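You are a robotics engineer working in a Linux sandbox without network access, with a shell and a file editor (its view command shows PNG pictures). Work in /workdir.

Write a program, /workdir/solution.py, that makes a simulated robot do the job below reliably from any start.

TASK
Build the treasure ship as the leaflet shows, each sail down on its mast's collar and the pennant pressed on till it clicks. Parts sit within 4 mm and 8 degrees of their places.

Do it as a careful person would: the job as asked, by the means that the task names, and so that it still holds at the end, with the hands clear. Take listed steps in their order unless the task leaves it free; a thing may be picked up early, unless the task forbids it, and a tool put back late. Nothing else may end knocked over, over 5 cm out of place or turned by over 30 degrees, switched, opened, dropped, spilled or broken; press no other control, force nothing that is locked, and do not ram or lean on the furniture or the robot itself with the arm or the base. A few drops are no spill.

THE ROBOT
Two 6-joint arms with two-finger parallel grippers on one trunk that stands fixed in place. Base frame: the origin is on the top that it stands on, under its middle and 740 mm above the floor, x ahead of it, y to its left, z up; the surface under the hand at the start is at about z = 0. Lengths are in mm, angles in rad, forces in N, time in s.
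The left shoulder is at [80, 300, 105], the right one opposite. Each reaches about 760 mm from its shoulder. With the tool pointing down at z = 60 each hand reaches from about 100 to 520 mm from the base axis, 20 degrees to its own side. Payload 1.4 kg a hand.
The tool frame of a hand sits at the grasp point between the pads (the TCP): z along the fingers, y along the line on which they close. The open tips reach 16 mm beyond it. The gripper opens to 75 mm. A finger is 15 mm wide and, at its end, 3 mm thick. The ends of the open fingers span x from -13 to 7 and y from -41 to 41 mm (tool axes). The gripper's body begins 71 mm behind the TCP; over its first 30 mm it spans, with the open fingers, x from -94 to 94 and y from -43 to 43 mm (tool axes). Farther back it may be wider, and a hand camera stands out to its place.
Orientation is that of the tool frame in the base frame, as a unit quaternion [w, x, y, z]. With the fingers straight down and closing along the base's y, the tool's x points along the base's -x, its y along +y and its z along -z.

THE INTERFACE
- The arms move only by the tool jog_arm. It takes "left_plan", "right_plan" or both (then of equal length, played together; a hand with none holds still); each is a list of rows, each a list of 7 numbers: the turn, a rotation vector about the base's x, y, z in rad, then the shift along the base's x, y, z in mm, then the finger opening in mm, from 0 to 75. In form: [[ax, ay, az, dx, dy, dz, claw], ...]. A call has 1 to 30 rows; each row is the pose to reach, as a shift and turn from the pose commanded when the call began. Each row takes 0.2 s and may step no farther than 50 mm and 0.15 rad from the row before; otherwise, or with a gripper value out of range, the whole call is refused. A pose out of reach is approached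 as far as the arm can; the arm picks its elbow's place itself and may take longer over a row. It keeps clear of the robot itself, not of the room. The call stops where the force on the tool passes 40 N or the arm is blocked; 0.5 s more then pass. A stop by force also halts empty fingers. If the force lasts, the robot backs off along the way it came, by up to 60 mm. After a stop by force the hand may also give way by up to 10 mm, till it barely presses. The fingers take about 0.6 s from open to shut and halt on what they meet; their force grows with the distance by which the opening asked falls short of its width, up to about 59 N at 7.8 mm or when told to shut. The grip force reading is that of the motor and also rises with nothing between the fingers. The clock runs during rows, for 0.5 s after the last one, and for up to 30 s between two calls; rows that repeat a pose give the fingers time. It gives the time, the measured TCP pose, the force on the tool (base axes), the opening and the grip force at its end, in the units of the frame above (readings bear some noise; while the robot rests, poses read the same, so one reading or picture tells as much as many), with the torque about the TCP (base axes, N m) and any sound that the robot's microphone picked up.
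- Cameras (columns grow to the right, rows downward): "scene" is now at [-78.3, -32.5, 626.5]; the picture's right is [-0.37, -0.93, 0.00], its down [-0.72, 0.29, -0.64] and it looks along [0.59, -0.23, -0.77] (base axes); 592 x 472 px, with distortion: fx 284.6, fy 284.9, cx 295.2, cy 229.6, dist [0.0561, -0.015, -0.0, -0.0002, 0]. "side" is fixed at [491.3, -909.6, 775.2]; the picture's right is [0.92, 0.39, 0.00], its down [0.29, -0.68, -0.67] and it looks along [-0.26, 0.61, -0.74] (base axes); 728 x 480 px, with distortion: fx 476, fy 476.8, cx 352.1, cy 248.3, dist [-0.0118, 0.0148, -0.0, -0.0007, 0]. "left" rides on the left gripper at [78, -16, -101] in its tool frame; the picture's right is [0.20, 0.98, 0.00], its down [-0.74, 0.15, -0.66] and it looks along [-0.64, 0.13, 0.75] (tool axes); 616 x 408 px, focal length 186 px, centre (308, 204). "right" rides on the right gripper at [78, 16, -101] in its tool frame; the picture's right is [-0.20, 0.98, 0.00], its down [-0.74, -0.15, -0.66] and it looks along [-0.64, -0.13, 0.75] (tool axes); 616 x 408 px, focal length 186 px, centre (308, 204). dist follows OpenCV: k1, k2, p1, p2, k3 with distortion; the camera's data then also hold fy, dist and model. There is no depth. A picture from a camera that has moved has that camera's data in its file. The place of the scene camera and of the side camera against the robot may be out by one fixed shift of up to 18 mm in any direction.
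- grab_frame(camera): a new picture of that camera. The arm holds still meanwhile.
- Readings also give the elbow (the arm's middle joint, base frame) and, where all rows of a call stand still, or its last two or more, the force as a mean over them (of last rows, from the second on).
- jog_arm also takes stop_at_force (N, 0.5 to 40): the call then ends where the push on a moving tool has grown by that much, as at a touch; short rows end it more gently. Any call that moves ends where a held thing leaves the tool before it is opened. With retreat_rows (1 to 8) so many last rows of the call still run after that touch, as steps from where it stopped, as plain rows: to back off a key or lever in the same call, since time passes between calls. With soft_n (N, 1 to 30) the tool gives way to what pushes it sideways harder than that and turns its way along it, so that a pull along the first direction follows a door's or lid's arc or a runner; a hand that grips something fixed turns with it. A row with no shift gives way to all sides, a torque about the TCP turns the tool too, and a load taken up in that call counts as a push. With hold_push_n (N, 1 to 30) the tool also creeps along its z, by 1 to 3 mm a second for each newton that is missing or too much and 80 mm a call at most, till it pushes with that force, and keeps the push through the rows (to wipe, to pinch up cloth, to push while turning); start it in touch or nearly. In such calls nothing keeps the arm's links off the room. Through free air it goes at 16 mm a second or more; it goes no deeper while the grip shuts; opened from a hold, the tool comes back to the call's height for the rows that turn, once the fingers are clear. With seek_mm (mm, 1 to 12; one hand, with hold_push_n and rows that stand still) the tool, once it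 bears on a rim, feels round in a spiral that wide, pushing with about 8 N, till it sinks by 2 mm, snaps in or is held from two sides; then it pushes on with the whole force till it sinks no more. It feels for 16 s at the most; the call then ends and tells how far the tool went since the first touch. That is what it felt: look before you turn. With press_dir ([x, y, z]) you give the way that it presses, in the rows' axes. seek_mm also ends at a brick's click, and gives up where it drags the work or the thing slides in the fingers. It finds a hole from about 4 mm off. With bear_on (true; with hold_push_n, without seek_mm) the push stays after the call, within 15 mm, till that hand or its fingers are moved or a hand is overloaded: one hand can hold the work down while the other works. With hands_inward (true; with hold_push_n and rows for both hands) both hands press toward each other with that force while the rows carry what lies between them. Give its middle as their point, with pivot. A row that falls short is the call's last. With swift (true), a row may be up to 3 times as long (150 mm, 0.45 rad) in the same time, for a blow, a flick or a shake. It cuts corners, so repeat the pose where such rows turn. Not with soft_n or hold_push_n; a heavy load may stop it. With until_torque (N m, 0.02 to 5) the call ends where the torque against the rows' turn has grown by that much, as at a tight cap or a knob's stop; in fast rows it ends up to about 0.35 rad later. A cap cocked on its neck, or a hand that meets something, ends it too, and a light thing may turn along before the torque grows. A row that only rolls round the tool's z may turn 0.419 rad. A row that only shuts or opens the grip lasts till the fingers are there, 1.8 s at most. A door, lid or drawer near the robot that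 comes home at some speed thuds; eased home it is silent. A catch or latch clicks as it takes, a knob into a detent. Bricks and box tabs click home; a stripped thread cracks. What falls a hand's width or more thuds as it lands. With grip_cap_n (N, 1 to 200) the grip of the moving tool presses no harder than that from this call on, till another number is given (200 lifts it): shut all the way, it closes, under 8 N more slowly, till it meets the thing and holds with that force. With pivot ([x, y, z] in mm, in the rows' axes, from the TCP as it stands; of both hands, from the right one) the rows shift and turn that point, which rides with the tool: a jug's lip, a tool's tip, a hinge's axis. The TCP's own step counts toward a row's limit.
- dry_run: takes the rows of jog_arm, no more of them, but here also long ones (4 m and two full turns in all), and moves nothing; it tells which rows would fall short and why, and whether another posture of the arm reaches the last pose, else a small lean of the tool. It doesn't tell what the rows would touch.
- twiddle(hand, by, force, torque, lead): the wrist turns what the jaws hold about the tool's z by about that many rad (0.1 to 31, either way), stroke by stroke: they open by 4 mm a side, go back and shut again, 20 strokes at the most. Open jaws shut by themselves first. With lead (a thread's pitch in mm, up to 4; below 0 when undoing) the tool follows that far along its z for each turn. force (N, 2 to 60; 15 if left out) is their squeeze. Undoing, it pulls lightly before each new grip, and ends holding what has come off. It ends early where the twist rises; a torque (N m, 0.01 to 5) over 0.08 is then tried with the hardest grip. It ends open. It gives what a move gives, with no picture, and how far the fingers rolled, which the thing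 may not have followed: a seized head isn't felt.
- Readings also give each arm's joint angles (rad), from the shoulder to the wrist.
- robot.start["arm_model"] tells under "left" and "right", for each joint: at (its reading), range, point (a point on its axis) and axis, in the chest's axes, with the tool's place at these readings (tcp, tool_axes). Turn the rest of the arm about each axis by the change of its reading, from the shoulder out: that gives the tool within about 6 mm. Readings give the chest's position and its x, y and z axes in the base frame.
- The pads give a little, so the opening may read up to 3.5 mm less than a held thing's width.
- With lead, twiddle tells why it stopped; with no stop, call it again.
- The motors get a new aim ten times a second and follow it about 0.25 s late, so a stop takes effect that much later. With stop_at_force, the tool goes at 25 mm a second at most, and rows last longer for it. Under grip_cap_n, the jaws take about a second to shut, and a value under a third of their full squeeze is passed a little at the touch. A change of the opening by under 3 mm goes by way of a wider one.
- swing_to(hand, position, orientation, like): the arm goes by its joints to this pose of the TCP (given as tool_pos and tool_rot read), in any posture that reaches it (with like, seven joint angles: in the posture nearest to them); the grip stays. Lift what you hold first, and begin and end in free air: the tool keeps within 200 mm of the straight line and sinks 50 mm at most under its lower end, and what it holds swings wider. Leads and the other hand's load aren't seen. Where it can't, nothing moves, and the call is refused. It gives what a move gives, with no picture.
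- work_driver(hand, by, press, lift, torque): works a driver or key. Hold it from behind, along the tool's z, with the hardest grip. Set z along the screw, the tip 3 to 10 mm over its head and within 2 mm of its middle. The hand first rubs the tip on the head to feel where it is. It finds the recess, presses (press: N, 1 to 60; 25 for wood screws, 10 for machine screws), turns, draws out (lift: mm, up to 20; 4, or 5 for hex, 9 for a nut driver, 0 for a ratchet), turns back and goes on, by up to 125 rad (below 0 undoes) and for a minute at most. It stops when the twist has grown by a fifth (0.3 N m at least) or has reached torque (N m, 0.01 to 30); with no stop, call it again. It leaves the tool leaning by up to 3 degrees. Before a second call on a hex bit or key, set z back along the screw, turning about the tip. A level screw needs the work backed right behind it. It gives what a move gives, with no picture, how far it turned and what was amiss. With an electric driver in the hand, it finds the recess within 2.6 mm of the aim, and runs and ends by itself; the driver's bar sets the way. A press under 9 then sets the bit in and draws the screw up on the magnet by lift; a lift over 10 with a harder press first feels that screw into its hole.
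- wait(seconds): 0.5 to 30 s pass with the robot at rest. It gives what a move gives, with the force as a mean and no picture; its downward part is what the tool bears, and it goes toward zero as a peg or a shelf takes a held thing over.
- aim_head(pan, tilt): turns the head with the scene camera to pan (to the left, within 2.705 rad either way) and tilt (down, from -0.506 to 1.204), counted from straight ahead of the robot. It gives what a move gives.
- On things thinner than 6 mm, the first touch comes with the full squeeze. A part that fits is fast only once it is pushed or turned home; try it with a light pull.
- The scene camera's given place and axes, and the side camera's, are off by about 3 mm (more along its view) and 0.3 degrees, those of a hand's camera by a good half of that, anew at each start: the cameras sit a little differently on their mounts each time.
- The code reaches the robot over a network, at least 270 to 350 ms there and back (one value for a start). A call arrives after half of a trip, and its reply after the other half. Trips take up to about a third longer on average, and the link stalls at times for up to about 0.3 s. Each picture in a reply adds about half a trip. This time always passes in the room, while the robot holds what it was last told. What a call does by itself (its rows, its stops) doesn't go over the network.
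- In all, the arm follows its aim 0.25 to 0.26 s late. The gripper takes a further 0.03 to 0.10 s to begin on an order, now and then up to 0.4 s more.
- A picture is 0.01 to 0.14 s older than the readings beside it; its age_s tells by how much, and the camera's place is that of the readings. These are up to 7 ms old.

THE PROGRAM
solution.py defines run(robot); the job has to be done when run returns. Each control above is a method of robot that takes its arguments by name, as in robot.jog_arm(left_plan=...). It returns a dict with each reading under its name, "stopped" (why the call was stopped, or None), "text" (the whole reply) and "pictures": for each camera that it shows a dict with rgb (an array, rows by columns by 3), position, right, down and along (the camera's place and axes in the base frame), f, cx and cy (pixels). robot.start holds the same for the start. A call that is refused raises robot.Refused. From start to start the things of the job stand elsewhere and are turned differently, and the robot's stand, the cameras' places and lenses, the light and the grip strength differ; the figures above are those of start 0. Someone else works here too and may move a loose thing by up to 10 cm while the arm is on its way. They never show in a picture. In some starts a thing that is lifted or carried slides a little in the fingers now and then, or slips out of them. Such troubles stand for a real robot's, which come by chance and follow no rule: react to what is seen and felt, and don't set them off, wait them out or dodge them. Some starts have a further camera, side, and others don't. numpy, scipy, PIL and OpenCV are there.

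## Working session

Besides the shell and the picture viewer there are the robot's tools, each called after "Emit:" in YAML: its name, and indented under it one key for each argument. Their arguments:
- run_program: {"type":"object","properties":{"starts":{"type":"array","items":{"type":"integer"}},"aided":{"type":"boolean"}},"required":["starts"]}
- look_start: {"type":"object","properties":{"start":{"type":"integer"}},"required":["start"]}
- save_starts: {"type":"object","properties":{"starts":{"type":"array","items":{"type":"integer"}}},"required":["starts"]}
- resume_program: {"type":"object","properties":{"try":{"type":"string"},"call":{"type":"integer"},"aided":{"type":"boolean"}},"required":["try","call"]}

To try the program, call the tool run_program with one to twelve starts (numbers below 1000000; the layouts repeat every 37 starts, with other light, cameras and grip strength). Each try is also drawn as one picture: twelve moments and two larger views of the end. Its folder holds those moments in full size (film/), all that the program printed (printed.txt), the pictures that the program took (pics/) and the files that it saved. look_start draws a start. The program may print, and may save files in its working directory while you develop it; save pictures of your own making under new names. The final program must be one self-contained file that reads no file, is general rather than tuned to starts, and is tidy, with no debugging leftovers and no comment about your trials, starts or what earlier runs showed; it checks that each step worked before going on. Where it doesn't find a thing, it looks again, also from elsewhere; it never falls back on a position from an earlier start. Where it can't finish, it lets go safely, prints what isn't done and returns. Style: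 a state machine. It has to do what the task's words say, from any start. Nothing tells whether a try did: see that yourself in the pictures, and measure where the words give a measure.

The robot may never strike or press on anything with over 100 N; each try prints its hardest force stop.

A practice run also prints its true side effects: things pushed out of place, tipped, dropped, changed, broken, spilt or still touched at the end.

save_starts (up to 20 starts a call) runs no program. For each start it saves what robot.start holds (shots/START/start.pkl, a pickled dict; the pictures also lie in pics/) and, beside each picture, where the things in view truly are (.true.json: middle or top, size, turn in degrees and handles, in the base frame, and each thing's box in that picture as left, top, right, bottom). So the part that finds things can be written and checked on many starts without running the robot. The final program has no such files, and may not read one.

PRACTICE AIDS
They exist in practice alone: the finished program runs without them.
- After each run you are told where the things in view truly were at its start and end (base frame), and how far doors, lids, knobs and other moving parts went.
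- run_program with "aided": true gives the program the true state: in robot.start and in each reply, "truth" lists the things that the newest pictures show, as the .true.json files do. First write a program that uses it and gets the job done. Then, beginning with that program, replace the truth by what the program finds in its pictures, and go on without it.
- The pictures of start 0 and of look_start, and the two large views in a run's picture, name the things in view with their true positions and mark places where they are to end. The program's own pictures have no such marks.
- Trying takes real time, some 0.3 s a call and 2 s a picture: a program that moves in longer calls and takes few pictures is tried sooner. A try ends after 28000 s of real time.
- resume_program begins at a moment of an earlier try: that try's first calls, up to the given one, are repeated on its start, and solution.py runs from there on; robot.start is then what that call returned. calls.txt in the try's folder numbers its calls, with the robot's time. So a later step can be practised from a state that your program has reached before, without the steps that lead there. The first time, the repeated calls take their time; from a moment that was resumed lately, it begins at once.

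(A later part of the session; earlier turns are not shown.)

```bash
cd /workdir; cat src/70_rig.py src/75_survey.py
```

```text
# --------------------------------------------------------------------------
# The robot at work: moving its arms and looking at things that it knows.
# --------------------------------------------------------------------------

# Friction holds each joint anywhere within this band about its command; a fading shake frees it.
FRICTION_BAND = np.array([6, 13, -14, 10, 6, 7]) * 1e-3
SETTLE, WIGGLE = np.linspace(2.0, 0.5, 9), np.linspace(2.0, 0.8, 6)
STIFFNESS = np.array([80, 80, 80, 10, 10, 10]) * 1e3  # N mm / rad
TOOL_JITTER = spread(1.4, 1.4, 0.4, 0.4)
READY_ERROR = 3.0  # How far the tool is from where it is read while the arm stands ready; elsewhere it is more.
RAISED = np.array([0, -0.25, 1.5, 1.3, 0, 0])
SEEN, GONE = 0.45, 0.22  # Qualities of a fit.
SQUARED_UP = np.diag([0.7, 0.4, 0.7, 0.5 * DEG, 0.8 * DEG, 0.5 * DEG]) ** 2
SLIP = np.diag([3.5, 0.15, 3.5, 0.5 * DEG, 6 * DEG, 0.5 * DEG]) ** 2
TRUST = 0.01  # The weight of a picture of a thing in the hand.
Grip = namedtuple("Grip", "local doubt unsure")  # How a thing was last known to sit in the hand.


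class Setback(Exception):
    """A step didn't work."""


class Blocked(Setback):
    """An arm met something that wasn't foreseen."""


class Unseen(Setback):
    def __init__(self, thing):
        super().__init__(f"the {thing.kind.name} isn't seen where it should be")
        self.thing = thing


class Dropped(Setback):
    def __init__(self, thing):
        super().__init__(f"the {thing.kind.name} has got away from the fingers")
        self.thing = thing


class Thing(Node):
    """A part or a fixture. Its play is how far a knock or a slip may move it between two looks."""

    def __init__(self, kind):
        super().__init__(np.eye(4))
        self.kind, self.shape, self.play = kind, kind.shape, np.zeros((6, 6))

    @property
    def middle(self):
        return apply(self.pose, self.shape.middle)


def resting_doubt(kind, pose, up, tilt):
    """The doubt of a thing that may slide and turn where it rests; only parts may also rise and lean."""
    spin = 0.01 if kind.folds == Kind.ROUND and lean(pose) < 0.3 else 250 / kind.shape.radius
    rock = 1.0 if kind.pinches else 0.01
    foot = np.r_[apply(pose, kind.shape.middle)[:2], apply(pose, kind.shape.corners)[:, 2].min()]
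    return about(foot, pose, spread(4, up * rock, tilt * rock, spin))


class Arm:
    def __init__(self, side, belief, reply):
        self.side, self.belief, self.held, self.grip = side, belief, None, None
        foot = belief.reset(Node(shift(arm_base(side))), spread(35, 12, 0.3, 0.1))
        self.linkage = belief.reset(Linkage(side, foot), Linkage.DOUBT)
        self.tool = belief.reset(Node(np.eye(4), self.linkage), TOOL_JITTER)
        axes = in_base_axes(camera_mount(side))
        self.camera = belief.reset(Node(camera_mount(side), self.tool), axes @ spread(1.5, 3.5, 0.2, 0.2) @ axes.T)
        self.read(reply)
        doubt, ready_place = belief.doubt(self.linkage, World), np.diag([READY_ERROR ** -2] * 3 + [0] * 3)
        belief.learn(self.linkage, World, doubt, self.linkage.pose, np.linalg.inv(np.linalg.inv(doubt) + ready_place))
        self.aim, self.sag = self.linkage.joints, np.zeros(6)
        self.command, self.opening = forward(side, self.aim), min(self.width, WIDE_OPEN)

    def read(self, reply):
        w, x, y, z = reply[self.side + "_tool_rot"]
        self.read_pose(make_pose(reply[self.side + "_tool_pos"], Rotation.from_quat([x, y, z, w]).as_matrix()))
        self.width = reply[self.side + "_grip_width"]

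    def read_pose(self, pose):
        joints = solve_joints(self.side, pose)
        self.belief.fade(self.tool, math.exp(-norm((joints - self.linkage.joints) * JOINT_WEIGHTS) / 300), TOOL_JITTER)
        self.linkage.read(joints)

    @property
    def joints(self):
        """The joint angles of a faultless arm with the tool where it truly is."""
        return solve_joints(self.side, self.tool.pose)

    def solve(self, poses):
        """The joint angles for tool poses, and the room that they leave both in truth and as read.

        The arm's control gets unsteady where it reads the elbow as much straighter than it is.
        """
        joints, read = solve_joints(self.side, poses), self.linkage.joints_for(poses) - self.linkage.errors[:6]
        steady = (read[..., 2] - STRETCHED) / (joints[..., 2] - STRETCHED + 1e-6) - 0.58
        return joints, np.minimum.reduce([joint_room(joints), joint_room(read), steady])

    def aim_for(self, pose):
        return self.linkage.reading_for(pose @ inverse(self.tool.local)) - self.sag

    def rows(self, poses):
        return [np.r_[np.roll(difference(pose, self.command), 3), self.opening].tolist() for pose in poses]

    def gripper(self):
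        return gripper_shape(round(self.width / 2) * 2), self.tool.pose

    def hand(self):
        load = carried(self.held.local, self.held.kind.balls) if self.held else NO_BALLS
        return np.vstack([hand_balls(self.side, max(self.opening, self.width)), load])

    def balls(self, joints=None):
        frames = link_frames(self.side, self.joints if joints is None else joints)
        return np.vstack([link_balls(frames), carried(frames[-1], self.hand())])


def eased(start, end, count):
    """So many points from start to end, closer together at both."""
    pace = np.minimum(np.minimum(np.arange(1, count + 1), np.arange(count, 0, -1)), 3)
    return start + np.outer(np.cumsum(pace) / pace.sum(), end - start)


class Rig:
    def __init__(self, robot):
        self.robot, self.belief, self.heard, self.chance = robot, Belief(), "", np.random.default_rng(0)
        self.things, self.unexplored, self.table = [], [], None
        self.landmarks = {}  # From the end of the survey on: how well the hull and each tray were last seen.
        self.barriers = [block(72, 200, 16, shift(arm_base(side))) for side in SIDES]
        self.arms = {side: Arm(side, self.belief, robot.start) for side in SIDES}

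    def other(self, arm):
        return next(other for other in self.arms.values() if other is not arm)

    def obstacles(self, *ignored):
        return self.bodies(*ignored) + self.barriers

    def bodies(self, *ignored):
        return [(thing.shape, thing.pose) for thing in self.things if thing not in ignored]

    def space(self, arm):
        return Space(arm, arm.hand(), self.obstacles(arm.held) + self.unexplored, self.other(arm).balls() + (0, 0, 0, 15))

    def stands(self, kind):
        """The trays' pegs, holes or slots that keep a kind upright: the tray, the way in, and the pose there."""
        return [(tray, stand, tray.pose @ shift(stand.seat)) for tray in self.things for stand in STANDS
                if stand.kind is kind and stand.bearer == tray.kind.name]

    def stand_at(self, kind, pose):
        return next((found for found in self.stands(kind) if norm((found[2] - pose)[:3, 3]) < 8 and lean(pose) < 0.3), None)

    def note_resting(self, thing, pose):
        """Take a thing as resting at about this pose."""
        thing.local, thing.parent, thing.play = pose, World, resting_doubt(thing.kind, pose, 1.0, 3.5)
        self.belief.reset(thing, resting_doubt(thing.kind, pose, 0.25, 0.8))
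        if thing not in self.things:
            self.things.append(thing)
        if thing.kind is RUDDER and self.stand_at(RUDDER, pose):
            tray, stand, _ = self.stand_at(RUDDER, pose)
            self.note_seated(thing, tray, shift(stand.seat))

    def note_held(self, thing, arm, grasp):
        """Take a thing as held. The pads have squared it up; it may yet slide along them and turn between them."""
        error = difference(inverse(arm.tool.pose) @ thing.pose @ grasp, np.eye(4))
        thing.local, thing.parent = nudged(np.eye(4), error * (1, 0, 1, 0, 1, 0)) @ inverse(grasp), arm.tool
        thing.play, axes = about(np.zeros(3), thing.local, SLIP), in_base_axes(thing.local)
        rolled = axes @ spread(0, 0, 0, 7 * (thing.kind is PENNANT)) @ axes.T
        arm.held, arm.grip = thing, Grip(thing.local, about(np.zeros(3), thing.local, SQUARED_UP) + rolled, thing.kind in (PENNANT, RUDDER))
        self.belief.reset(thing, arm.grip.doubt)

    def note_seated(self, thing, bearer, seat):
        """Take a thing as sitting in its seat, where a mast may lean and what sits on a mast may swing."""
        thing.local, thing.parent = seat, bearer
        if thing.kind in MASTS:
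            thing.play = about(apply(seat, 12 * Z), seat, spread(0.3, 0.1, 1.5, 0.01))
        else:
            thing.play = spread(0.5, 0.5, 1.2, 7 if thing.kind.vanes else 0.01 if thing.kind is BARREL else 1.5)
        self.belief.reset(thing, thing.play)

    def play(self, arm, aims, shakes=(), **options):
        """Go through joint aims, one to a row, the last of them shaken by so many friction bands."""
        joints = np.array(aims)
        joints[len(joints) - len(shakes):] += np.outer(np.multiply(shakes, (-1) ** np.arange(len(shakes))), FRICTION_BAND)
        poses = [arm.command]
        for pose in forward(arm.side, np.vstack([joints, aims[-1]]).clip(JOINT_LOW, JOINT_HIGH)):
            step = difference(pose, poses[-1])
            count = int(max(norm(step[:3]) / 49, norm(step[3:]) / 0.145)) + 1
            poses += [nudged(poses[-1], step * (i + 1) / count) for i in range(count)]
        for first in range(1, len(poses), 30):
            chunk = poses[first:first + 30]
            reply = self.robot.jog_arm(**{arm.side + "_plan": arm.rows(chunk)}, **options)
            self.heard += reply["text"]
            self.belief.fade(arm.tool, 0.98, TOOL_JITTER)
            arm.read(reply)
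            arm.command, arm.aim = chunk[-1], aims[-1]
            stopped = reply["stopped"] or ("out of reach" in reply["text"] and "out of reach")
            if stopped:
                arm.aim = arm.linkage.joints
                arm.command = forward(arm.side, arm.aim)
            if arm.held and (arm.width < 1 or "left the tool" in reply["text"]):
                thing, arm.held = arm.held, None
                raise Dropped(thing)
            if stopped:
                raise Blocked(f"the {arm.side} arm stopped: {stopped}")

    def glide(self, arm, pose, pace=12.0, shakes=(), **options):
        """Move the tool in a straight line, by so many mm a row, then shake it to rest."""
        start, aim = forward(arm.side, arm.aim), arm.aim_for(pose)
        step = difference(forward(arm.side, aim), start)
        count = int(max(norm(step[:3]), 150 * norm(step[3:])) / pace) + 1
        aims = [solve_joints(arm.side, nudged(start, step * i / count)) for i in range(1, count)]
        self.play(arm, aims + [aim] * max(1, len(shakes)), shakes, **options)

    def settle(self, arm, pose, *things):
        """Glide to a pose in free air, look at things from there, and note how far the arm sags."""
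        self.glide(arm, pose, 7, SETTLE)
        seen = self.look(arm, *things)
        arm.sag += 0.35 * (np.clip(arm.linkage.joints - arm.aim, -0.012, 0.012) - arm.sag)
        note("sag", (arm.linkage.joints - arm.aim) * 1e3)  # dev
        return seen

    def press(self, arm, newtons):
        """Press what an arm holds straight down from where it is; with no force, ease off."""
        joints = arm.linkage.joints
        wrench = -newtons * np.r_[Z, np.cross(arm.held.pose[:3, 3] - arm.tool.pose[:3, 3], Z)]
        aim = joints - arm.sag + wrench @ jacobian(arm.side, joints) / STIFFNESS
        self.play(arm, [*np.linspace(arm.aim, aim, 4)[1:]] + [aim] * 5, WIGGLE)

    def check_landmarks(self):
        for thing, quality in self.landmarks.items():
            if quality < GONE:
                raise Unseen(thing)

    def balks(self, arm, pose):
        """Whether the robot would keep a hand from coming to this pose, as too near to itself."""
        if Space(arm, hand_balls(arm.side, WIDE_OPEN), []).gaps_to_robot(arm.aim_for(pose))[0].min() > 55:
            return False
        self.park(self.other(arm), arm.solve(pose)[0])
        approach = [arm.aim_for(pose @ shift(0, 0, -back)) for back in (STAND_OFF, STAND_OFF / 2)]
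        approach += [arm.aim_for(shift(aside) @ pose) for aside in np.vstack([level(circle(8, corners=4), -3), LIFT * Z])]
        corners = [arm.aim] + [RAISED + aim * np.eye(6)[0] for aim in (arm.aim, approach[0])] + [approach[0]]
        aims = np.vstack([np.linspace(a, b, 8)[1:] for a, b in zip(corners, corners[1:])] + approach)
        text = self.robot.dry_run(**{arm.side + "_plan": arm.rows(forward(arm.side, aims))})["text"]
        return "body" in text

    def travel(self, arm, joints):
        """Go round all that stands in the way."""
        self.check_landmarks()
        space = self.space(arm)
        route = next(filter(None, (space.path(arm.joints, joints, margin, self.chance) for margin in (28, 14, 8))), None)
        if route is None:
            raise Setback(f"no free way for the {arm.side} arm")
        self.follow(arm, route)

    def follow(self, arm, route):
        aims = []
        for start, end in zip(route, route[1:]):
            poses = forward(arm.side, np.linspace(start, end, 9))
            steps = np.array([difference(b, a) for a, b in zip(poses, poses[1:])])
            count = int(8 * max(norm(steps[:, :3]).max() / 40, norm(steps[:, 3:]).max() / 0.135)) + 3
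            aims += [arm.aim_for(pose) for pose in forward(arm.side, eased(start, end, count))]
        try:
            self.play(arm, aims)
        except Blocked:
            reached = norm((aims - arm.aim) * JOINT_WEIGHTS).argmin()
            ahead = forward(arm.side, aims[min(reached + 2, len(aims) - 1)])
            self.play(arm, aims[reached::-1])
            self.unexplored.append(block(20, 20, 20, ahead))
            raise

    def reach(self, arm, pose):
        """Get the other arm out of the way, then travel to a pose."""
        joints, room = arm.solve(pose)
        self.park(self.other(arm), joints)
        if room < 0.02 or self.space(arm).gap(joints) < -4:
            raise Setback(f"the {arm.side} hand can't get there")
        self.travel(arm, joints)

    def park(self, arm, goal=None):
        """Raise an arm and swing it as far aside as the table goes, clear of the other arm and of that one's goal."""
        swings, other = np.outer(np.linspace(1.3, 0.1, 9), np.eye(6)[0] * SIDES[arm.side]), self.other(arm)
        postures = np.vstack([RAISED + swings - fold * np.array([0, 0.2, 0.17, 0, 0, 0]) for fold in range(3)])
        hand = np.vstack([hand_balls(arm.side, WIDE_OPEN), arm.hand()])
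        to_room = np.minimum(Space(arm, hand, self.barriers).gap(postures), 28)
        to_other = np.minimum(Space(arm, hand, [], np.vstack([other.balls(), other.balls(goal)]) + (0, 0, 0, 40)).gaps(postures), 28)
        parked = postures[(to_room + to_other.mean(1) + 0.1 * to_other.min(1)).argmax()]
        if np.abs(arm.joints - parked).max() > 0.15:
            self.travel(arm, parked)

    def set_fingers(self, arm, opening, **options):
        arm.opening = opening
< truncated lines 289-374 >
...e(maxsize=None)
def viewpoints(side):
    """Postures all over the table in which the hand's camera looks down, and the camera's poses."""
    joints = np.random.default_rng(0).uniform((-1.8, -0.8, 1.15, 0.0, -0.7, -1.9), (1.8, 1.1, 2.6, 1.35, 0.7, 1.9), (14000, 6))
    tools = forward(side, joints)
    cameras, (x, _, z) = tools @ camera_mount(side), tools[:, :3, 3].T
    good = (cameras[:, 2, 2] < -0.3) & (tools[:, 2, 2] < -0.4) & (z > 120) & (cameras[:, 2, 3] > 130) & (z < 380) & (x > 40) & (x < 620)
    return joints[good], cameras[good]


def point_camera(rig, points, weights, near, arms=(), ignored=(), used=(), faces=np.eye(3)):
    """Bring a camera to where it best sees some points and the broad side of faces, from so near, and not from where it has been."""
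    best = 0.0, None, None
    centre = np.average(points, axis=0, weights=weights)
    for arm in arms or rig.arms.values():
        joints, cameras = viewpoints(arm.side)
        x, y, z = np.moveaxis(apply(inverse(cameras), points).astype(np.float32), -1, 0)
        framed = (np.abs(x) < 1.4 * z) & (y > -0.95 * z) & (y < np.minimum(np.maximum(np.abs(x) - 0.55 * z, -0.1 * z), 0.3 * z))
        worth = framed * np.clip(3 - 2 * np.sqrt(x * x + y * y + z * z) / near, 0, 1) * weights
        sights, other = unit(cameras[:, :3, 3] - centre), rig.other(arm)
        ease = norm(sights @ faces) / (1 + norm((joints - arm.joints) * JOINT_WEIGHTS) / 2500)
        for eye in used:
            ease *= np.clip(norm(np.cross(sights, unit(eye - centre))) / (0.9 if other.held else 0.5), 0.1, 1)
        order = np.argsort(-worth.sum(1) * ease)[:700]
        space, screens = rig.space(arm), rig.bodies(*ignored) + ([other.gripper()] if other.held else [])
        free = (i for batch in np.array_split(order, 14) for i in batch[space.gap(joints[batch]) > 22])
        for i in itertools.islice(free, 12):
            value = worth[i] @ unscreened(points, cameras[i, :3, 3], screens) * ease[i]
            best = max(best, (value, arm, joints[i]), key=lambda choice: choice[0])
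    _, arm, joints = best
    if arm is None:
        raise Setback("no camera gets a view")
    if not rig.other(arm).held:
        rig.park(rig.other(arm), joints)
    rig.travel(arm, joints)
    return arm


def point_camera_at(rig, shape, pose, near=235, **options):
    points = apply(pose, shape.skin[::10])
    return point_camera(rig, points, np.ones(len(points)), near, faces=pose[:3, :3] / np.sqrt(shape.high - shape.low), **options)


def sighting_of(view, kind, pose, doubt, screens):
    """The best fit near a pose, and how much speaks for it in edges and colour."""
    sighting = fit_shape(view, kind.shape, pose, doubt, screens)
    return sighting, min(sighting.quality, sighting.telltale + 0.17) * math.sqrt(paint_agreement(view, kind.shape, sighting.pose, screens))


def scene_view(rig, pan, tilt):
    rig.robot.aim_head(pan=pan, tilt=tilt)
    view = View(rig.robot.grab_frame(camera="scene")["pictures"]["scene"])
    view.blot_balls(np.vstack([arm.balls() for arm in rig.arms.values()]))
    return view


def find_table(rig):
    """Raise the arms where they are, and fence the table off from the room around it."""
    for arm in rig.arms.values():
        rig.calibrate_camera(arm)
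        rig.follow(arm, [arm.joints, RAISED + arm.joints * (1, 0, 0, 0, 0, 1)])
        rig.calibrate_camera(arm)
    rig.table = (_, right), (far, left) = table_bounds(scene_view(rig, 0, 0.9))
    note("table", rig.table.ravel())  # dev
    rig.barriers += [block(2000, 2000, 2000, shift(x, y, 0)) for x, y in ((far + 1000, 0), (0, left + 1020), (0, right - 1020))]
    for arm in rig.arms.values():
        rig.park(arm)


def find_fixtures(rig):
    """Find the hull, the trays and the leaflet; the head turns on till they are all seen."""
    camera, wide = Node(np.eye(4)), spread(10, 10, 0.4, 4)
    for pan, tilt in ((0, 0.9), (-0.45, 0.9), (0.45, 0.9), (0, 0.7)):
        missing = {HULL, LEAFLET, RIGGING_TRAY, CARGO_TRAY} - {thing.kind for thing in rig.things}
        if not missing:
            return
        view = scene_view(rig, pan, tilt)
        camera.local = view.pose
        rig.belief.reset(camera, spread(9, 9, 0.3, 0.3))
        maps, places = EdgeMaps(view.halved(), rig.bodies()), table_places(rig.table, 9)
        found = [(*sighting_of(view, kind, pose, wide, [])[::-1], kind)
                 for kind in (HULL, LEAFLET) if kind in missing for pose in maps.spot(kind, [np.eye(4)], places, 4, 4)]
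        for bare, quarter in itertools.product(maps.spot(BARE_TRAY, [np.eye(4)], places, 2, 1), BARE_TRAY.symmetries):
            pose = fit_shape(view, BARE_TRAY.shape, bare @ quarter, wide).pose
            for kind in (RIGGING_TRAY, CARGO_TRAY):
                sighting, score = sighting_of(view, kind, pose, spread(1, 1, 0.1, 0.2), [])
                fittings = apply(pose, kind.shape.points[kind.shape.points[:, 2] > 15])
                wooden = likeness(view.sample(view.project(fittings)[0]), np.array(PAINT["wood"]))
                found.append((score + 0.0006 * ((wooden - 0.3) * view.shows(fittings)).sum(), sighting, kind))
        seen = {}  # dev
        for score, sighting, kind in sorted(found, key=lambda item: -item[0]):
            pose = shift(*sighting.pose[:2, 3], 0) @ turn(2, heading(sighting.pose))
            if score > 0.48 and all(thing.kind is not kind and norm(thing.pose[:3, 3] - pose[:3, 3]) > 100 for thing in rig.things):
                rig.note_resting(Thing(kind), pose)
                rig.belief.loosen(rig.things[-1], spread(8, 0, 0, 0))
                rig.measure(view, camera, rig.things[-1])
                seen[rig.things[-1]] = score  # dev
        dev_look(rig, None, view, seen)  # dev


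def find_fixture_again(rig, thing):
    """Look for the hull or a tray that has been moved; what lay on it is taken to have gone along."""
    old, riders = thing.pose, [other for other in rig.things if other.kind.pinches
                               and (np.abs(apply(inverse(thing.pose), other.middle)) < thing.shape.high)[:2].all()]
    top = max(apply(other.pose, other.shape.corners)[:, 2].max() for other in riders + [thing])
    rig.landmarks[thing], rig.unexplored = SEEN, [block(*2 * thing.shape.high[:2] + 160, top, old)]
    for arm in sorted(rig.arms.values(), key=lambda arm: norm(arm.tool.pose[:3, 3] - thing.middle)):
        with contextlib.suppress(Setback):
            rig.park(arm)
    rig.unexplored, view = [], scene_view(rig, 0, 0.9)
    places = table_places(rig.table, 9)
    poses = EdgeMaps(view.halved(), []).spot(thing.kind, [np.eye(4)], places[norm(places - old[:3, 3]) < 250], 6, 4)
    poses = [old] + [shift(pose[:3, 3]) @ turn(2, heading(old)) for pose in poses] + [pose for pose in poses if abs(heading(inverse(old) @ pose)) < 0.7]
    sighting, score = max((sighting_of(view, thing.kind, pose, spread(10, 10, 0.4, 4), []) for pose in poses), key=lambda found: found[1])
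    if score < 0.35:
        raise Setback(f"the {thing.kind.name} isn't found")
    rig.note_resting(thing, shift(*sighting.pose[:2, 3], 0) @ turn(2, heading(sighting.pose)))
    rig.belief.loosen(thing, spread(8, 0, 0, 0))
    riders = [other for other in riders if other.parent is World]
    for other in riders:
        other.local, other.parent = inverse(old) @ other.local, thing
    calibrate_arm(rig, min(rig.arms.values(), key=lambda arm: (bool(arm.held), norm(arm_base(arm.side) - thing.middle))), thing)
    for other in riders:
        rig.note_resting(other, other.pose)


def calibrate_arm(rig, arm, landmark):
    """Look at a landmark till it is clear how far the arm is off its readings."""
    used = []
    for _ in range(4):
        with contextlib.suppress(Setback):
            point_camera_at(rig, landmark.shape, landmark.pose, 290, arms=[arm], ignored=[landmark], used=used)
            if rig.look(arm, landmark)[0] > 0.6:
                return
        used.append(arm.camera.pose[:3, 3])


def floor_heights(rig, places):
    """The height of the table, tray or deck at each place."""
    heights = np.zeros(len(places))
    for thing in rig.things:
        level = {HULL: DECK, RIGGING_TRAY: TRAY_FLOOR, CARGO_TRAY: TRAY_FLOOR}.get(thing.kind)
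        if level:
            near = np.flatnonzero(norm(places[:, :2] - thing.middle[:2]) < thing.shape.radius)
            over = thing.shape.inside(apply(inverse(thing.pose), places[near] * (1, 1, 0) + (0, 0, level - 2))).any(1)
            heights[near[over]] = level
    return heights


class Search:
    """A look over the table for missing parts. A part counts as found once it is seen from two sides."""

    RANGE = 390.0

    def __init__(self, rig, missing, fallen, around=None):
        self.rig, self.missing, self.fallen, self.suspects = rig, missing, fallen, []
        grids = table_places(rig.table, 3), table_places(rig.table, 36)
        self.places, self.cells = (grid + np.outer(floor_heights(rig, grid), Z) for grid in grids)
        self.cells = self.cells + 15 * Z
        self.unseen = unscreened(self.cells, np.array([150.0, 0, 900]), rig.bodies()) * 1.0
        self.unseen *= ball_gaps(np.insert(self.cells, 3, 0, axis=1), FIXED_BALLS) > 0
        if not fallen:
            self.places = self.places[self.places[:, 2] < DECK]
        if around is not None:
            self.places = self.places[norm(self.places[:, :2] - around[:2]) < 230]
            self.unseen *= np.exp(-0.5 * (norm(self.cells[:, :2] - around[:2]) / 90) ** 2)
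        self.unseen /= self.unseen.sum()

    def run(self, most_views):
        for _ in range(most_views):
            self.suspects = sorted((s for s in self.suspects if self.is_wanted(s)), key=lambda s: -s.score)
            left = self.unseen.sum()
            if not self.missing or (left < 0.12 and not self.suspects):
                return
            aimed = self.suspects.pop(0) if self.suspects and self.suspects[0].score > 0.36 + 0.6 * left else None
            try:
                if aimed:
                    arm = point_camera_at(self.rig, aimed.kind.shape, aimed.pose, used=[aimed.eye])
                else:
                    arm = point_camera(self.rig, self.cells, self.unseen, 290)
            except Setback as setback:
                note("search:", setback)  # dev
                continue
            self.take_in(arm, aimed)

    def is_wanted(self, suspect):
        """Whether such a part is missing, and no known thing fills its place or stands in line with it."""
        core = apply(suspect.pose, suspect.kind.shape.skin[::8])
        taken = any((thing.shape.distance(apply(inverse(thing.pose), core + 3 * Z)) < 2).mean() > 0.35 for thing in self.rig.things)
        parts = [(thing.shape, thing.pose) for thing in self.rig.things if thing.kind.pinches]
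        in_line = unscreened(core + 40 * unit(core - suspect.eye), suspect.eye, parts).mean() < 0.4
        return not taken and not in_line and any(thing.kind is suspect.kind for thing in self.missing)

    def judge(self, view, camera, kind, pose):
        """How much speaks for a part at about this pose, or nan where too little of it would show."""
        screens = self.rig.screens()
        if view.shows(apply(pose, kind.shape.skin[::4]), screens).mean() < 0.5:
            return math.nan
        doubt = resting_doubt(kind, pose, 1.0, 3.0) + self.rig.belief.doubt(World, camera, pose[:3, 3])
        sighting, score = sighting_of(view, kind, pose, doubt, screens)
        return score - 0.03 * (lean(pose) > 0.3) if sighting.count >= 20 else math.nan

    def take_in(self, arm, aimed):
        rig, view = self.rig, self.rig.hand_view(arm)
        view.blot_balls(np.vstack([FIXED_BALLS - (0, 0, 0, 6), rig.other(arm).balls()]))
        rig.look(arm, *(thing for thing in rig.things if thing.kind is HULL), view=view)
        self.confirm(view, arm, [aimed] if aimed else [])
        self.scan(view, arm)

    def confirm(self, view, arm, aimed):
        eye, waiting, confirmed = view.pose[:3, 3], [], []
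        for i, suspect in enumerate(aimed + self.suspects):
            middle = apply(suspect.pose, suspect.kind.shape.middle)
            fresh = norm(middle - eye) < self.RANGE and norm(unit(middle - eye) - unit(middle - suspect.eye)) > 0.3
            score = self.judge(view, arm.camera, suspect.kind, suspect.pose) if fresh or i < len(aimed) else math.nan
            dev_suspect("again", suspect, score)  # dev
            if score > 0.5 and score + suspect.score > 1.16:
                confirmed.append(suspect._replace(score=score + suspect.score))
            elif i >= len(aimed) and not score < 0.35:
                waiting.append(suspect)
        self.suspects = waiting
        for suspect in sorted(confirmed, key=lambda s: -s.score):
            if self.is_wanted(suspect):
                thing = next(thing for thing in self.missing if thing.kind is suspect.kind)
                self.missing.remove(thing)
                self.rig.note_resting(thing, suspect.pose)
                self.rig.measure(view, arm.camera, thing)
                note("found", thing.kind.name, suspect.score, truth_of(thing))  # dev

    def scan(self, view, arm):
        rig, eye = self.rig, view.pose[:3, 3]
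        maps = EdgeMaps(view, [screen for screen in rig.screens() if not (self.fallen and screen[0] is HULL.shape)])
        places = self.places[norm(self.places - eye) < self.RANGE]
        for kind in dict.fromkeys(thing.kind for thing in self.missing):
            poses = [pose for _, _, pose in rig.stands(kind) if kind not in SAILS and norm(pose[:3, 3] - eye) < self.RANGE]
            rests = kind.rests[bool(poses):None if self.fallen else 1]
            poses += maps.spot(kind, rests, places, *((10, 5) if self.fallen else (5, 2)))
            suspects = [Suspect(self.judge(view, arm.camera, kind, pose), kind, pose, eye) for pose in poses]
            self.suspects += [suspect for suspect in suspects if suspect.score > 0.5]
            for suspect in suspects: dev_suspect("spot", suspect, None)  # dev
        self.unseen *= 1 - 0.9 * view.shows(self.cells, rig.screens()) * np.clip((self.RANGE + 20 - norm(self.cells - eye)) / 100, 0, 1)


def survey(rig):
    """Find all things at the start; gives the parts that weren't found."""
    find_table(rig)
    find_fixtures(rig)
    parts = [Thing(step.kind) for step in STEPS]
    hull = next((thing for thing in rig.things if thing.kind is HULL), None)
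    if hull is None:
        return parts
    racks = [thing.pose for thing in rig.things if thing.kind is RIGGING_TRAY]
    rig.unexplored = [block(800, 1800, 85 if racks else 210, shift(400, 0, 0))]
    rig.unexplored += [block(190, 110, 215, pose @ shift(0, 50, 0)) for pose in racks]
    for arm in rig.arms.values():
        calibrate_arm(rig, arm, hull)
    Search(rig, parts, fallen=False).run(32)
    if parts:
        Search(rig, parts, fallen=True).run(26)
    rig.unexplored, rig.landmarks = [], {thing: SEEN for thing in rig.things if thing.kind in LANDMARKS}
    return parts
```

```bash
cd /workdir; sed -n 285,370p src/70_rig.py; sed -n 1,12p src/75_survey.py; cat src/60_grasps.py src/80_plans.py
```

```text
            self.travel(arm, parked)

    def set_fingers(self, arm, opening, **options):
        arm.opening = opening
        self.play(arm, [arm.aim], **options)

    def hand_view(self, arm):
        view = View(self.robot.grab_frame(camera=arm.side)["pictures"][arm.side])
        arm.read_pose(view.pose @ inverse(camera_mount(arm.side)))
        view.pose = arm.camera.pose
        return view

    def screens(self, *ignored):
        """All that may hide something from a camera."""
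        return self.bodies(*ignored) + [arm.gripper() for arm in self.arms.values()]

    def look(self, arm, *things, view=None):
        """Measure the landmarks near a hand's camera, then these things; gives how well each of them was seen."""
        view = view or self.hand_view(arm)
        near = [thing for kind in LANDMARKS for thing in self.things if thing.kind is kind
                and norm((thing.middle - view.pose[:3, 3])[:2]) < 150 + view.pose[2, 3]]
        found = {thing: self.measure_held(view, arm) if thing is arm.held else self.measure(view, arm.camera, thing)
                 for thing in dict.fromkeys(near + list(things))}
        self.landmarks.update({thing: found[thing] for thing in near if thing in self.landmarks and not math.isnan(found[thing])})
        dev_look(self, arm, view, found)  # dev
        return [found[thing] for thing in things]

    def measure(self, view, camera, thing):
        """Fit a thing to a view and learn from it. Gives the quality of the fit, or nan where too little shows."""
        view.pose, screens = camera.pose, self.screens(thing)
        doubt = self.belief.doubt(thing, camera) + sighting_slack(view.pose[:3, 3], thing.pose, thing.shape)
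        axes, chosen = in_base_axes(thing.parent.pose), None
        for share in (0.003, 1.0, 6.0):
            wider = doubt + share * axes @ thing.play @ axes.T
            sighting = fit_shape(view, thing.shape, thing.pose, wider, screens)
            if chosen is None or sighting.quality > chosen[0].quality + 0.07:
                chosen = sighting, share, wider
            if sighting.count == 0 or sighting.quality > (0.8 if share < 1 and thing.kind.pinches else 0.62):
                break
        sighting, share, wider = chosen
        if sighting.count < (20 if thing.kind.pinches else 90):
            return math.nan
        quality = sighting.quality - (0.015 * share if thing.kind.pinches else 0.15 * min(share, 1))
        if quality >= SEEN:
            self.belief.loosen(thing, share * thing.play)
            self.belief.learn(thing, camera, wider, sighting.pose, sighting.covariance)
        DEV['share'][thing] = share  # dev
        return quality

    def measure_held(self, view, arm):
        """Fit what a hand holds to its own camera's view. All such views err alike, so each replaces the last."""
        thing, grip, axes, chosen = arm.held, arm.grip, in_base_axes(arm.tool.pose), None
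        view.pose, thing.local = arm.camera.pose, grip.local
        for share in (0.03, 1.0, 6.0):
            doubt = axes @ (grip.doubt + share * thing.play) @ axes.T
            sighting = fit_shape(view, thing.shape, thing.pose, doubt, self.screens(thing))
            if chosen is None or sighting.quality + sighting.telltale > 1.2 * (chosen.quality + chosen.telltale) + 0.04:
                chosen, evidence = sighting, Evidence(sighting, thing.pose, doubt, TRUST)
            if sighting.count == 0 or sighting.quality + sighting.telltale > 1.45:
                break
        if chosen.count < 20:
            return math.nan
        if chosen.quality >= SEEN:
            firm, slid = (evidence.weighed(axes @ (grip.doubt + share * thing.play) @ axes.T) for share in (0, 1.5))
            slipped = slid[0] > firm[0] + 1.5
            DEV['odds'] = slid[0] - firm[0]; DEV['share'][thing] = float(slipped)  # dev
            _, step, doubt = slid if slipped else firm
            thing.move(axes.T @ step)
            self.belief.reset(thing, axes.T @ doubt @ axes)
            if slipped:
                arm.grip = Grip(thing.local, axes.T @ doubt @ axes, True)
        return chosen.quality

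    def calibrate_camera(self, arm):
        """Find out from the fingers in its picture how a hand's camera sits on its mount."""
        view = self.hand_view(arm)
        doubt = self.belief.doubt(arm.tool, arm.camera) + spread(0.2, 0.2, 0.2, 0.2)
        sighting = fit_shape(view, gripper_shape(round(arm.width)), arm.tool.pose, doubt)
        if sighting.quality >= SEEN:
            self.belief.learn(arm.tool, arm.camera, doubt, sighting.pose, sighting.covariance)
        note("fingers", arm.side, sighting.quality, difference(arm.camera.local, camera_mount(arm.side))[:3])  # dev
        return sighting.quality >= SEEN
# --------------------------------------------------------------------------
# Finding things: the big ones with the scene camera, the parts with the hands' cameras.
# --------------------------------------------------------------------------

Suspect = namedtuple("Suspect", "score kind pose eye")


@functools.lru_cache(maxsize=None)
def viewpoints(side):
    """Postures all over the table in which the hand's camera looks down, and the camera's poses."""
    joints = np.random.default_rng(0).uniform((-1.8, -0.8, 1.15, 0.0, -0.7, -1.9), (1.8, 1.1, 2.6, 1.35, 0.7, 1.9), (14000, 6))
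    tools = forward(side, joints)
# --------------------------------------------------------------------------
# Grasps, and what it costs to use them at a pose.
# --------------------------------------------------------------------------

STAND_OFF, LIFT, HOVER = 50.0, 35.0, 16.0
PLAY_TO_TAKE, PLAY_TO_LEAVE = 9.0, 5.0
PAD_SPOTS = ((-3.2, 3, 0.2), (-1.5, 10, 0.6), (3.8, 13.2, 3), (-5, 13.2, 3))  # x and z on the pad, and the cost of holding there
Grasps = namedtuple("Grasps", "poses widths costs")


@functools.lru_cache(maxsize=None)
def grasps_of(kind):
    """Tool poses in the part's frame: from all round each pinch, wherever the fingers meet nothing else of it."""
    found = []
    points = np.vstack([kind.shape.points, kind.shape.skin])
    for pinch, sign, (pad_x, pad_z, cost) in itertools.product(kind.pinches, (1, -1), PAD_SPOTS):
        closing = sign * np.asarray(pinch.axis)
        from_above = make_pose(pinch.point, np.transpose([np.cross(closing, -Z), closing, -Z]))
        poses = from_above @ turn(1, np.arange(24) * 15 * DEG) @ shift(-pad_x, 0, -pad_z)
        x, y, z = np.moveaxis(apply(inverse(poses), points), -1, 0)
        in_finger = (np.abs(y) > pinch.width / 2 + 0.5) & (z < 17) & (x < FINGER_EDGE + 2) & (x > finger_section(z)[0] - 2)
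        too_deep = (z < -44) | ((z < 24 - STAND_OFF) & (np.abs(x) < 14))
        found += [(pose, pinch.width, pinch.cost + cost) for pose in poses[~(in_finger | too_deep).any(1)]]
    return Grasps(*(np.array(column) for column in zip(*found)))


def opening_for(width, play):
    return min(WIDE_OPEN, width + 2 * play)


def closing_hand(side, width, play):
    """The balls of the open hand, and of its fingers' ends on their way to a part."""
    hands = [hand_balls(side, opening) for opening in np.linspace(opening_for(width, play), width, 3)]
    return np.vstack(hands[:1] + [hand[hand[:, 2] > 0] for hand in hands[1:]])


def clearance_costs(space, joints):
    """The cost of passing through stages of joint angles, one column to a candidate, so near to things."""
    costs = np.full(joints.shape[1], np.inf)
    slim = np.flatnonzero(space.hand[:, 3] < 5)
    for first in range(0, len(costs), 150):
        batch = first + np.flatnonzero(space.gap(joints[0, first:first + 150]) > -0.5)
        if len(batch):
            gaps = space.gaps(joints[:, batch]).min(0)
            tips, body = gaps[:, slim].min(1), np.delete(gaps, slim, axis=1).min(1)
            costs[batch] = np.where((tips > -0.5) & (body > 2.5), 4 / np.maximum(tips + 1, 0.5) + 16 / np.maximum(body, 1), np.inf)
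    return costs


def grasp_costs(arm, grasps, poses, obstacles, rise, play, watched, surcharge=0.0):
    """For each grasp of a part that may have any of some poses: its least cost, and the index of that pose.

    The hand has to get there along its fingers and to rise from there; the camera should see the watched point.
    """
    side, tools = arm.side, poses @ grasps.poses[:, None]
    joints, room = arm.solve(tools)
    lowest = (tools[..., 2, :3] @ hand_balls(side, 20)[-21:, :3].T).min(-1) + tools[..., 2, 3]
    costs = 0.25 / np.maximum(room, 0.1) + 1.5 * (1 + tools[..., 2, 2]) + 0.4 * joints[..., 4] ** 2 + grasps.costs[:, None] + surcharge
    costs[(room < 0.1) | (tools[..., 2, 2] > 0.3) | (lowest < 15)] = np.inf
    for width in np.unique(grasps.widths):
        tried = np.isfinite(costs) & (grasps.widths == width)[:, None]
        if not tried.any():
            continue
        at = tools[tried]
        stages = np.array([at, at @ shift(0, 0, -STAND_OFF / 2), at @ shift(0, 0, -STAND_OFF)]
                          + [shift(0, 0, height) @ at for height in np.linspace(0, rise, int(rise / 36) + 2)[1:]])
        joints, room = arm.solve(stages)
        smooth = (room.min(0) > 0.1) & (np.abs(joints - joints[0]).max((0, 2)) < 0.9)
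        extra = np.full(len(at), np.inf)
        extra[smooth] = clearance_costs(Space(arm, closing_hand(side, width, play), obstacles), joints[:, smooth])
        cameras = stages[-1] @ camera_mount(side)
        local = apply(inverse(cameras), watched)
        sight_lines = np.insert(np.linspace(cameras[:, :3, 3], watched, 9)[1:-1], 3, 0, axis=-1)
        extra += np.clip(6 * (np.abs(local[:, 1]) / np.maximum(local[:, 2], 1) - 0.9), 0, 3)
        costs[tried] += extra + 1.5 * (shape_gaps(sight_lines, obstacles).min(0) < 2)
    return costs.min(1), costs.argmin(1)
# --------------------------------------------------------------------------
# Plans: which hand takes a part how, and where it is laid down to be taken anew.
# --------------------------------------------------------------------------

# One carry of a part, from one pose to another with one grasp; the last one ends in its seat.
Move = namedtuple("Move", "cost arm thing grasp width source target last")
# The poses that a part may have at one place, and by hand and grasp the cost of holding it there and the best of the poses.
Station = namedtuple("Station", "poses costs picks")


def free_spots(rig, thing):
    """Level places with room around them: one for each hand, and two that both reach."""
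    places = table_places(rig.table, 20)
    places[:, 2] = floor_heights(rig, places)
    reach = 2 * min(thing.shape.radius, 40) + 24
    patches = places[:, None] + level(np.vstack([circle(reach, corners=12), circle(reach / 2, corners=6)]), 4)
    even = (floor_heights(rig, patches.reshape(-1, 3)).reshape(len(places), -1) == places[:, 2:]).all(1)
    bare = shape_gaps(np.insert(patches, 3, 0, axis=-1), rig.obstacles(thing)).min(1) > 3
    places = places[even & bare & (places[:, 2] < DECK)]
    above = np.insert(places + 60 * Z, 3, 15, axis=1)
    crowd = np.vstack([FIXED_BALLS] + [carried(other.pose, other.kind.balls) for other in rig.things if other is not thing])
    room = np.minimum(ball_gaps(above, crowd[crowd[:, 2] > 18]), 100)
    left, right = (norm(places - arm_base(side)) for side in SIDES)
    spots = []
    for strain in (np.abs(left - 320), np.abs(right - 320)) + (np.maximum(np.abs(left - 300), np.abs(right - 300)),) * 2:
        taken = sum(norm(places - spot) < 60 for spot in spots)
        spots += list(places[np.argsort((strain / 80) ** 2 + 200 / np.maximum(room, 1) + 9 * taken)[:1]])
    return spots


def layovers(rig, thing, lying):
    """Poses in which a part can be left for a while, each with a cost for the risk that it falls over there."""
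    kind, obstacles = thing.kind, rig.obstacles(thing)
    rests = kind.rests[1:] if lying else kind.rests[:kind not in (RUDDER, LARGE_SAIL) + MASTS]
    berths = [(spot, rest, 1.0 * (kind in SAILS)) for spot in free_spots(rig, thing) for rest in rests]
    berths += [(place[:3, 3], np.eye(4), 0.0) for _, _, place in rig.stands(kind) if not lying and kind is not RUDDER]
    balls = kind.balls[norm(kind.balls[:, :3] * (1, 1, 0.5)) > 14]
    return [(pose, risk) for spot, rest, risk in berths
            for pose in shift(spot) @ turn(2, np.arange(0, 360 / (kind.folds if lean(rest) < 0.1 else 1), 30) * DEG) @ rest
            if shape_gaps(carried(shift(0, 0, 9) @ pose, balls), obstacles).min() > 1]


class Planner:
    """Finds the cheapest chain of moves that brings one part to its seat, or, if more is to be built first, to a place to wait."""

    PER_MOVE, GOOD_ENOUGH, AWKWARD = 3.0, 11.0, 7.5
    TWISTS = np.array([10, -10, 18, -18]) * DEG

    def __init__(self, rig, thing, step, seat, shunned, built_first=()):
        self.rig, self.thing, self.grasps, self.obstacles = rig, thing, grasps_of(thing.kind), rig.obstacles(thing)
        self.first, self.stations, self.waits = self.start(step, shunned), [], bool(built_first)
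        self.obstacles += built_first
        swings = swings_of(rig, thing, seat)
        seats = (seat @ turn(2, swings)[:, None] @ thing.kind.symmetries).reshape(-1, 4, 4)
        self.last = self.station(seats, step.clear + HOVER, PLAY_TO_LEAVE, apply(seat, step.entries[0] * Z), 0.8 * np.abs(swings))

    def station(self, poses, rise, play, watched, surcharge):
        costs, picks = zip(*(grasp_costs(arm, self.grasps, poses, self.obstacles, rise, play, watched, surcharge)
                             for arm in self.rig.arms.values()))
        return Station(poses, np.array(costs), np.array(picks))

    def at_rest(self, pose, risk, rise=LIFT, shunned=()):
        poses = pose @ self.thing.kind.symmetries
        axes = (poses @ self.grasps.poses[:, None])[..., :3, :3]
        surcharge = risk + sum(2.5 * ((axes * tool[:3, :3]).sum((-1, -2)) > 2.85) for tool in shunned)
        return self.station(poses, rise, PLAY_TO_TAKE, apply(pose, self.thing.shape.middle), surcharge)

    def start(self, step, shunned):
        """Where the part is now. If it is hard to get at, it is taken askew: the fingers turn it as they shut."""
        thing = self.thing
        choices = [self.at_rest(thing.pose, 0.0, LIFT if thing.parent is World else step.clear + HOVER, shunned)]
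        if choices[0].costs.min() > self.AWKWARD and thing.parent is World:
            askew = shift(thing.middle) @ turn(2, self.TWISTS) @ shift(-thing.middle) @ thing.pose
            choices += [self.at_rest(pose, 3 + 5 * abs(twist), LIFT, shunned) for pose, twist in zip(askew, self.TWISTS)]
        return min(choices, key=lambda station: station.costs.min())

    def move_to(self, station, onward):
        costs = self.first.costs + station.costs
        index = hand, grasp = np.unravel_index(costs.argmin(), costs.shape)
        source, target = (end.poses[end.picks[index]] for end in (self.first, station))
        return Move(costs[index] + onward, list(self.rig.arms.values())[hand], self.thing,
                    self.grasps.poses[grasp], self.grasps.widths[grasp], source, target, station is self.last), station, index

    def cheapest(self):
        """The first move of the cheapest chain over the stations known so far, with its end and its hand and grasp."""
        costs = np.array([station.costs.ravel() for station in [self.last] + self.stations])
        between = np.array([(costs + row).min(1) for row in costs]) + self.PER_MOVE
        onward = np.r_[0, between[0, 1:]]
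        for _ in range(3):
            onward = np.minimum(onward, (between + onward).min(1))
        onward[0] = np.inf if self.waits else 0
        return min(map(self.move_to, [self.last] + self.stations, onward), key=lambda choice: choice[0].cost)

    def best(self):
        """The move to make. Layovers are worked out only where they may pay; what the robot balks at is struck out."""
        detours = [(False, self.GOOD_ENOUGH), (True, 4 * self.GOOD_ENOUGH)]
        while True:
            move, station, index = self.cheapest()
            if detours and move.cost > detours[0][1] and np.isfinite(self.first.costs.min()):
                self.stations += [self.at_rest(*layover) for layover in layovers(self.rig, self.thing, detours.pop(0)[0])]
            elif np.isinf(move.cost):
                return move
            elif self.rig.balks(move.arm, move.source @ move.grasp):
                self.first.costs[index] = np.inf
            elif self.rig.balks(move.arm, move.target @ move.grasp):
                station.costs[index] = np.inf
            else:
                return move


def plan_move(rig, things, step, seat, shunned):
    """The next move toward a step, with whichever of these parts is handiest."""
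    planners = sorted((Planner(rig, thing, step, seat, shunned) for thing in things), key=lambda planner: planner.cheapest()[0].cost)
    for planner in planners:
        move = planner.best()
        if np.isfinite(move.cost):
            return move
    raise Setback(f"no way to bring the {step.name} to its place")


def seat_of(step, hull):
    bearers = [other for other in STEPS if other.name == step.bearer]
    return (seat_of(bearers[0], hull) if bearers else hull.pose) @ shift(step.seat)


def plan_early_move(rig, thing, step, hull, shunned):
    """A move that brings a part out of a place where the ship would be in the way by the time of its step; else None."""
    earlier = STEPS[:STEPS.index(step)]
    built = [(other.kind.shape, seat_of(other, hull)) for other in earlier]
    obstacles = built + rig.obstacles(thing, *(part for part in rig.things if any(part.kind is other.kind for other in earlier)))
    poses = thing.pose @ thing.kind.symmetries
    costs = [grasp_costs(arm, grasps_of(thing.kind), poses, obstacles, LIFT, PLAY_TO_TAKE, thing.middle)[0] for arm in rig.arms.values()]
    if np.isfinite(costs).sum() > 2:
        return None
    move = Planner(rig, thing, step, seat_of(step, hull), shunned, built).best()
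    return move if np.isfinite(move.cost) else None


def place_to_leave(rig, arm):
    """Where an arm can lay down what it holds, as it holds it."""
    thing, choices = arm.held, []
    grasps = Grasps(inverse(thing.local)[None], np.array([arm.width]), np.zeros(1))
    for pose, risk in layovers(rig, thing, lying=False) + layovers(rig, thing, lying=True):
        poses = pose @ thing.kind.symmetries
        costs, picks = grasp_costs(arm, grasps, shift(0, 0, 3) @ poses, rig.obstacles(thing), LIFT, PLAY_TO_LEAVE, pose[:3, 3])
        choices.append((costs[0] + risk + 6 * (lean(pose) > 0.3), poses[picks[0]]))
    cost, pose = min(choices, key=lambda choice: choice[0], default=(np.inf, None))
    return pose if np.isfinite(cost) else None


# A push round a mast: the arm, the tool's axes, the point of the sail that the fingertips keep to, and how far it goes.
Stroke = namedtuple("Stroke", "cost arm axes point angle")
RUN_UP, STROKE_STEP = 20 * DEG, 5 * DEG


def stroke_tools(pose, axes, point, angles):
    return shift(apply(pose @ turn(2, angles), point)) @ axes @ shift(0, 0, -11)


def strokes(rig, thing, pose, angle):
    """The ways in which shut fingers can swing a sail or the pennant by this angle or some of it, each with its cost."""
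    way, run_up = np.sign(angle), round(RUN_UP / STROKE_STEP)
    angles = way * STROKE_STEP * np.arange(-run_up, abs(angle) / STROKE_STEP + 2)[:, None]
    swung = inverse(pose @ turn(2, np.where(angles * way > 0, angles, 0)))
    azimuth, pitch, roll = np.mgrid[0:360:30, 10:80:20, -90:91:30].reshape(3, -1) * DEG
    axes = tool_pose(np.zeros(3), azimuth, pitch) @ turn(2, roll)
    for (rank, vane), aside, arm in itertools.product(enumerate(thing.kind.vanes), (5.0, 8.0), rig.arms.values()):
        point = vane + way * aside * Y
        space = Space(arm, hand_balls(arm.side, 0), rig.obstacles(thing))
        usable = axes[arm.solve(stroke_tools(pose, axes, point, angles[:run_up + 2]))[1].min(0) > 0.12]
        for chosen in usable:
            tools = stroke_tools(pose, chosen, point, angles) @ shift(np.outer((0, -0.5, -1), STAND_OFF * Z))
            balls = carried(swung @ tools, space.hand)
            own = thing.shape.distance(balls[..., :3].reshape(-1, 3)).reshape(balls.shape[:-1]) - balls[..., 3]
            if own[0].min() < 5:
                continue
            joints, room = arm.solve(tools)
            gaps = np.where((room > 0.12) & (own.min(-1) > -2.5), space.gap(joints), -1).min(1)
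            count = np.cumprod(gaps > 4).sum()
            if count > run_up + 1:
                covered = min(abs(angle), abs(angles[count - 1, 0]))
                cost = 3 * (abs(angle) - covered) + (count < len(angles)) + 15 / gaps[:count].min() + 0.2 / room[:count].min()
                yield Stroke(cost + 0.6 * rank, arm, chosen, point, way * covered)


def plan_stroke(rig, thing):
    return min(strokes(rig, thing, thing.pose, -heading(thing.local)), key=lambda stroke: stroke.cost, default=None)


def swings_of(rig, thing, seat):
    """By how much a part may be turned as it goes in, since it can be swung round afterwards."""
    swings = [0.0]
    for step in (20 * DEG, -20 * DEG) if thing.kind in SAILS else ():
        for swing in step * np.arange(1, 7):
            if all(stroke.angle != -step for stroke in strokes(rig, thing, seat @ turn(2, swing), -step)):
                break
            swings.append(swing)
    return np.array(swings)
```

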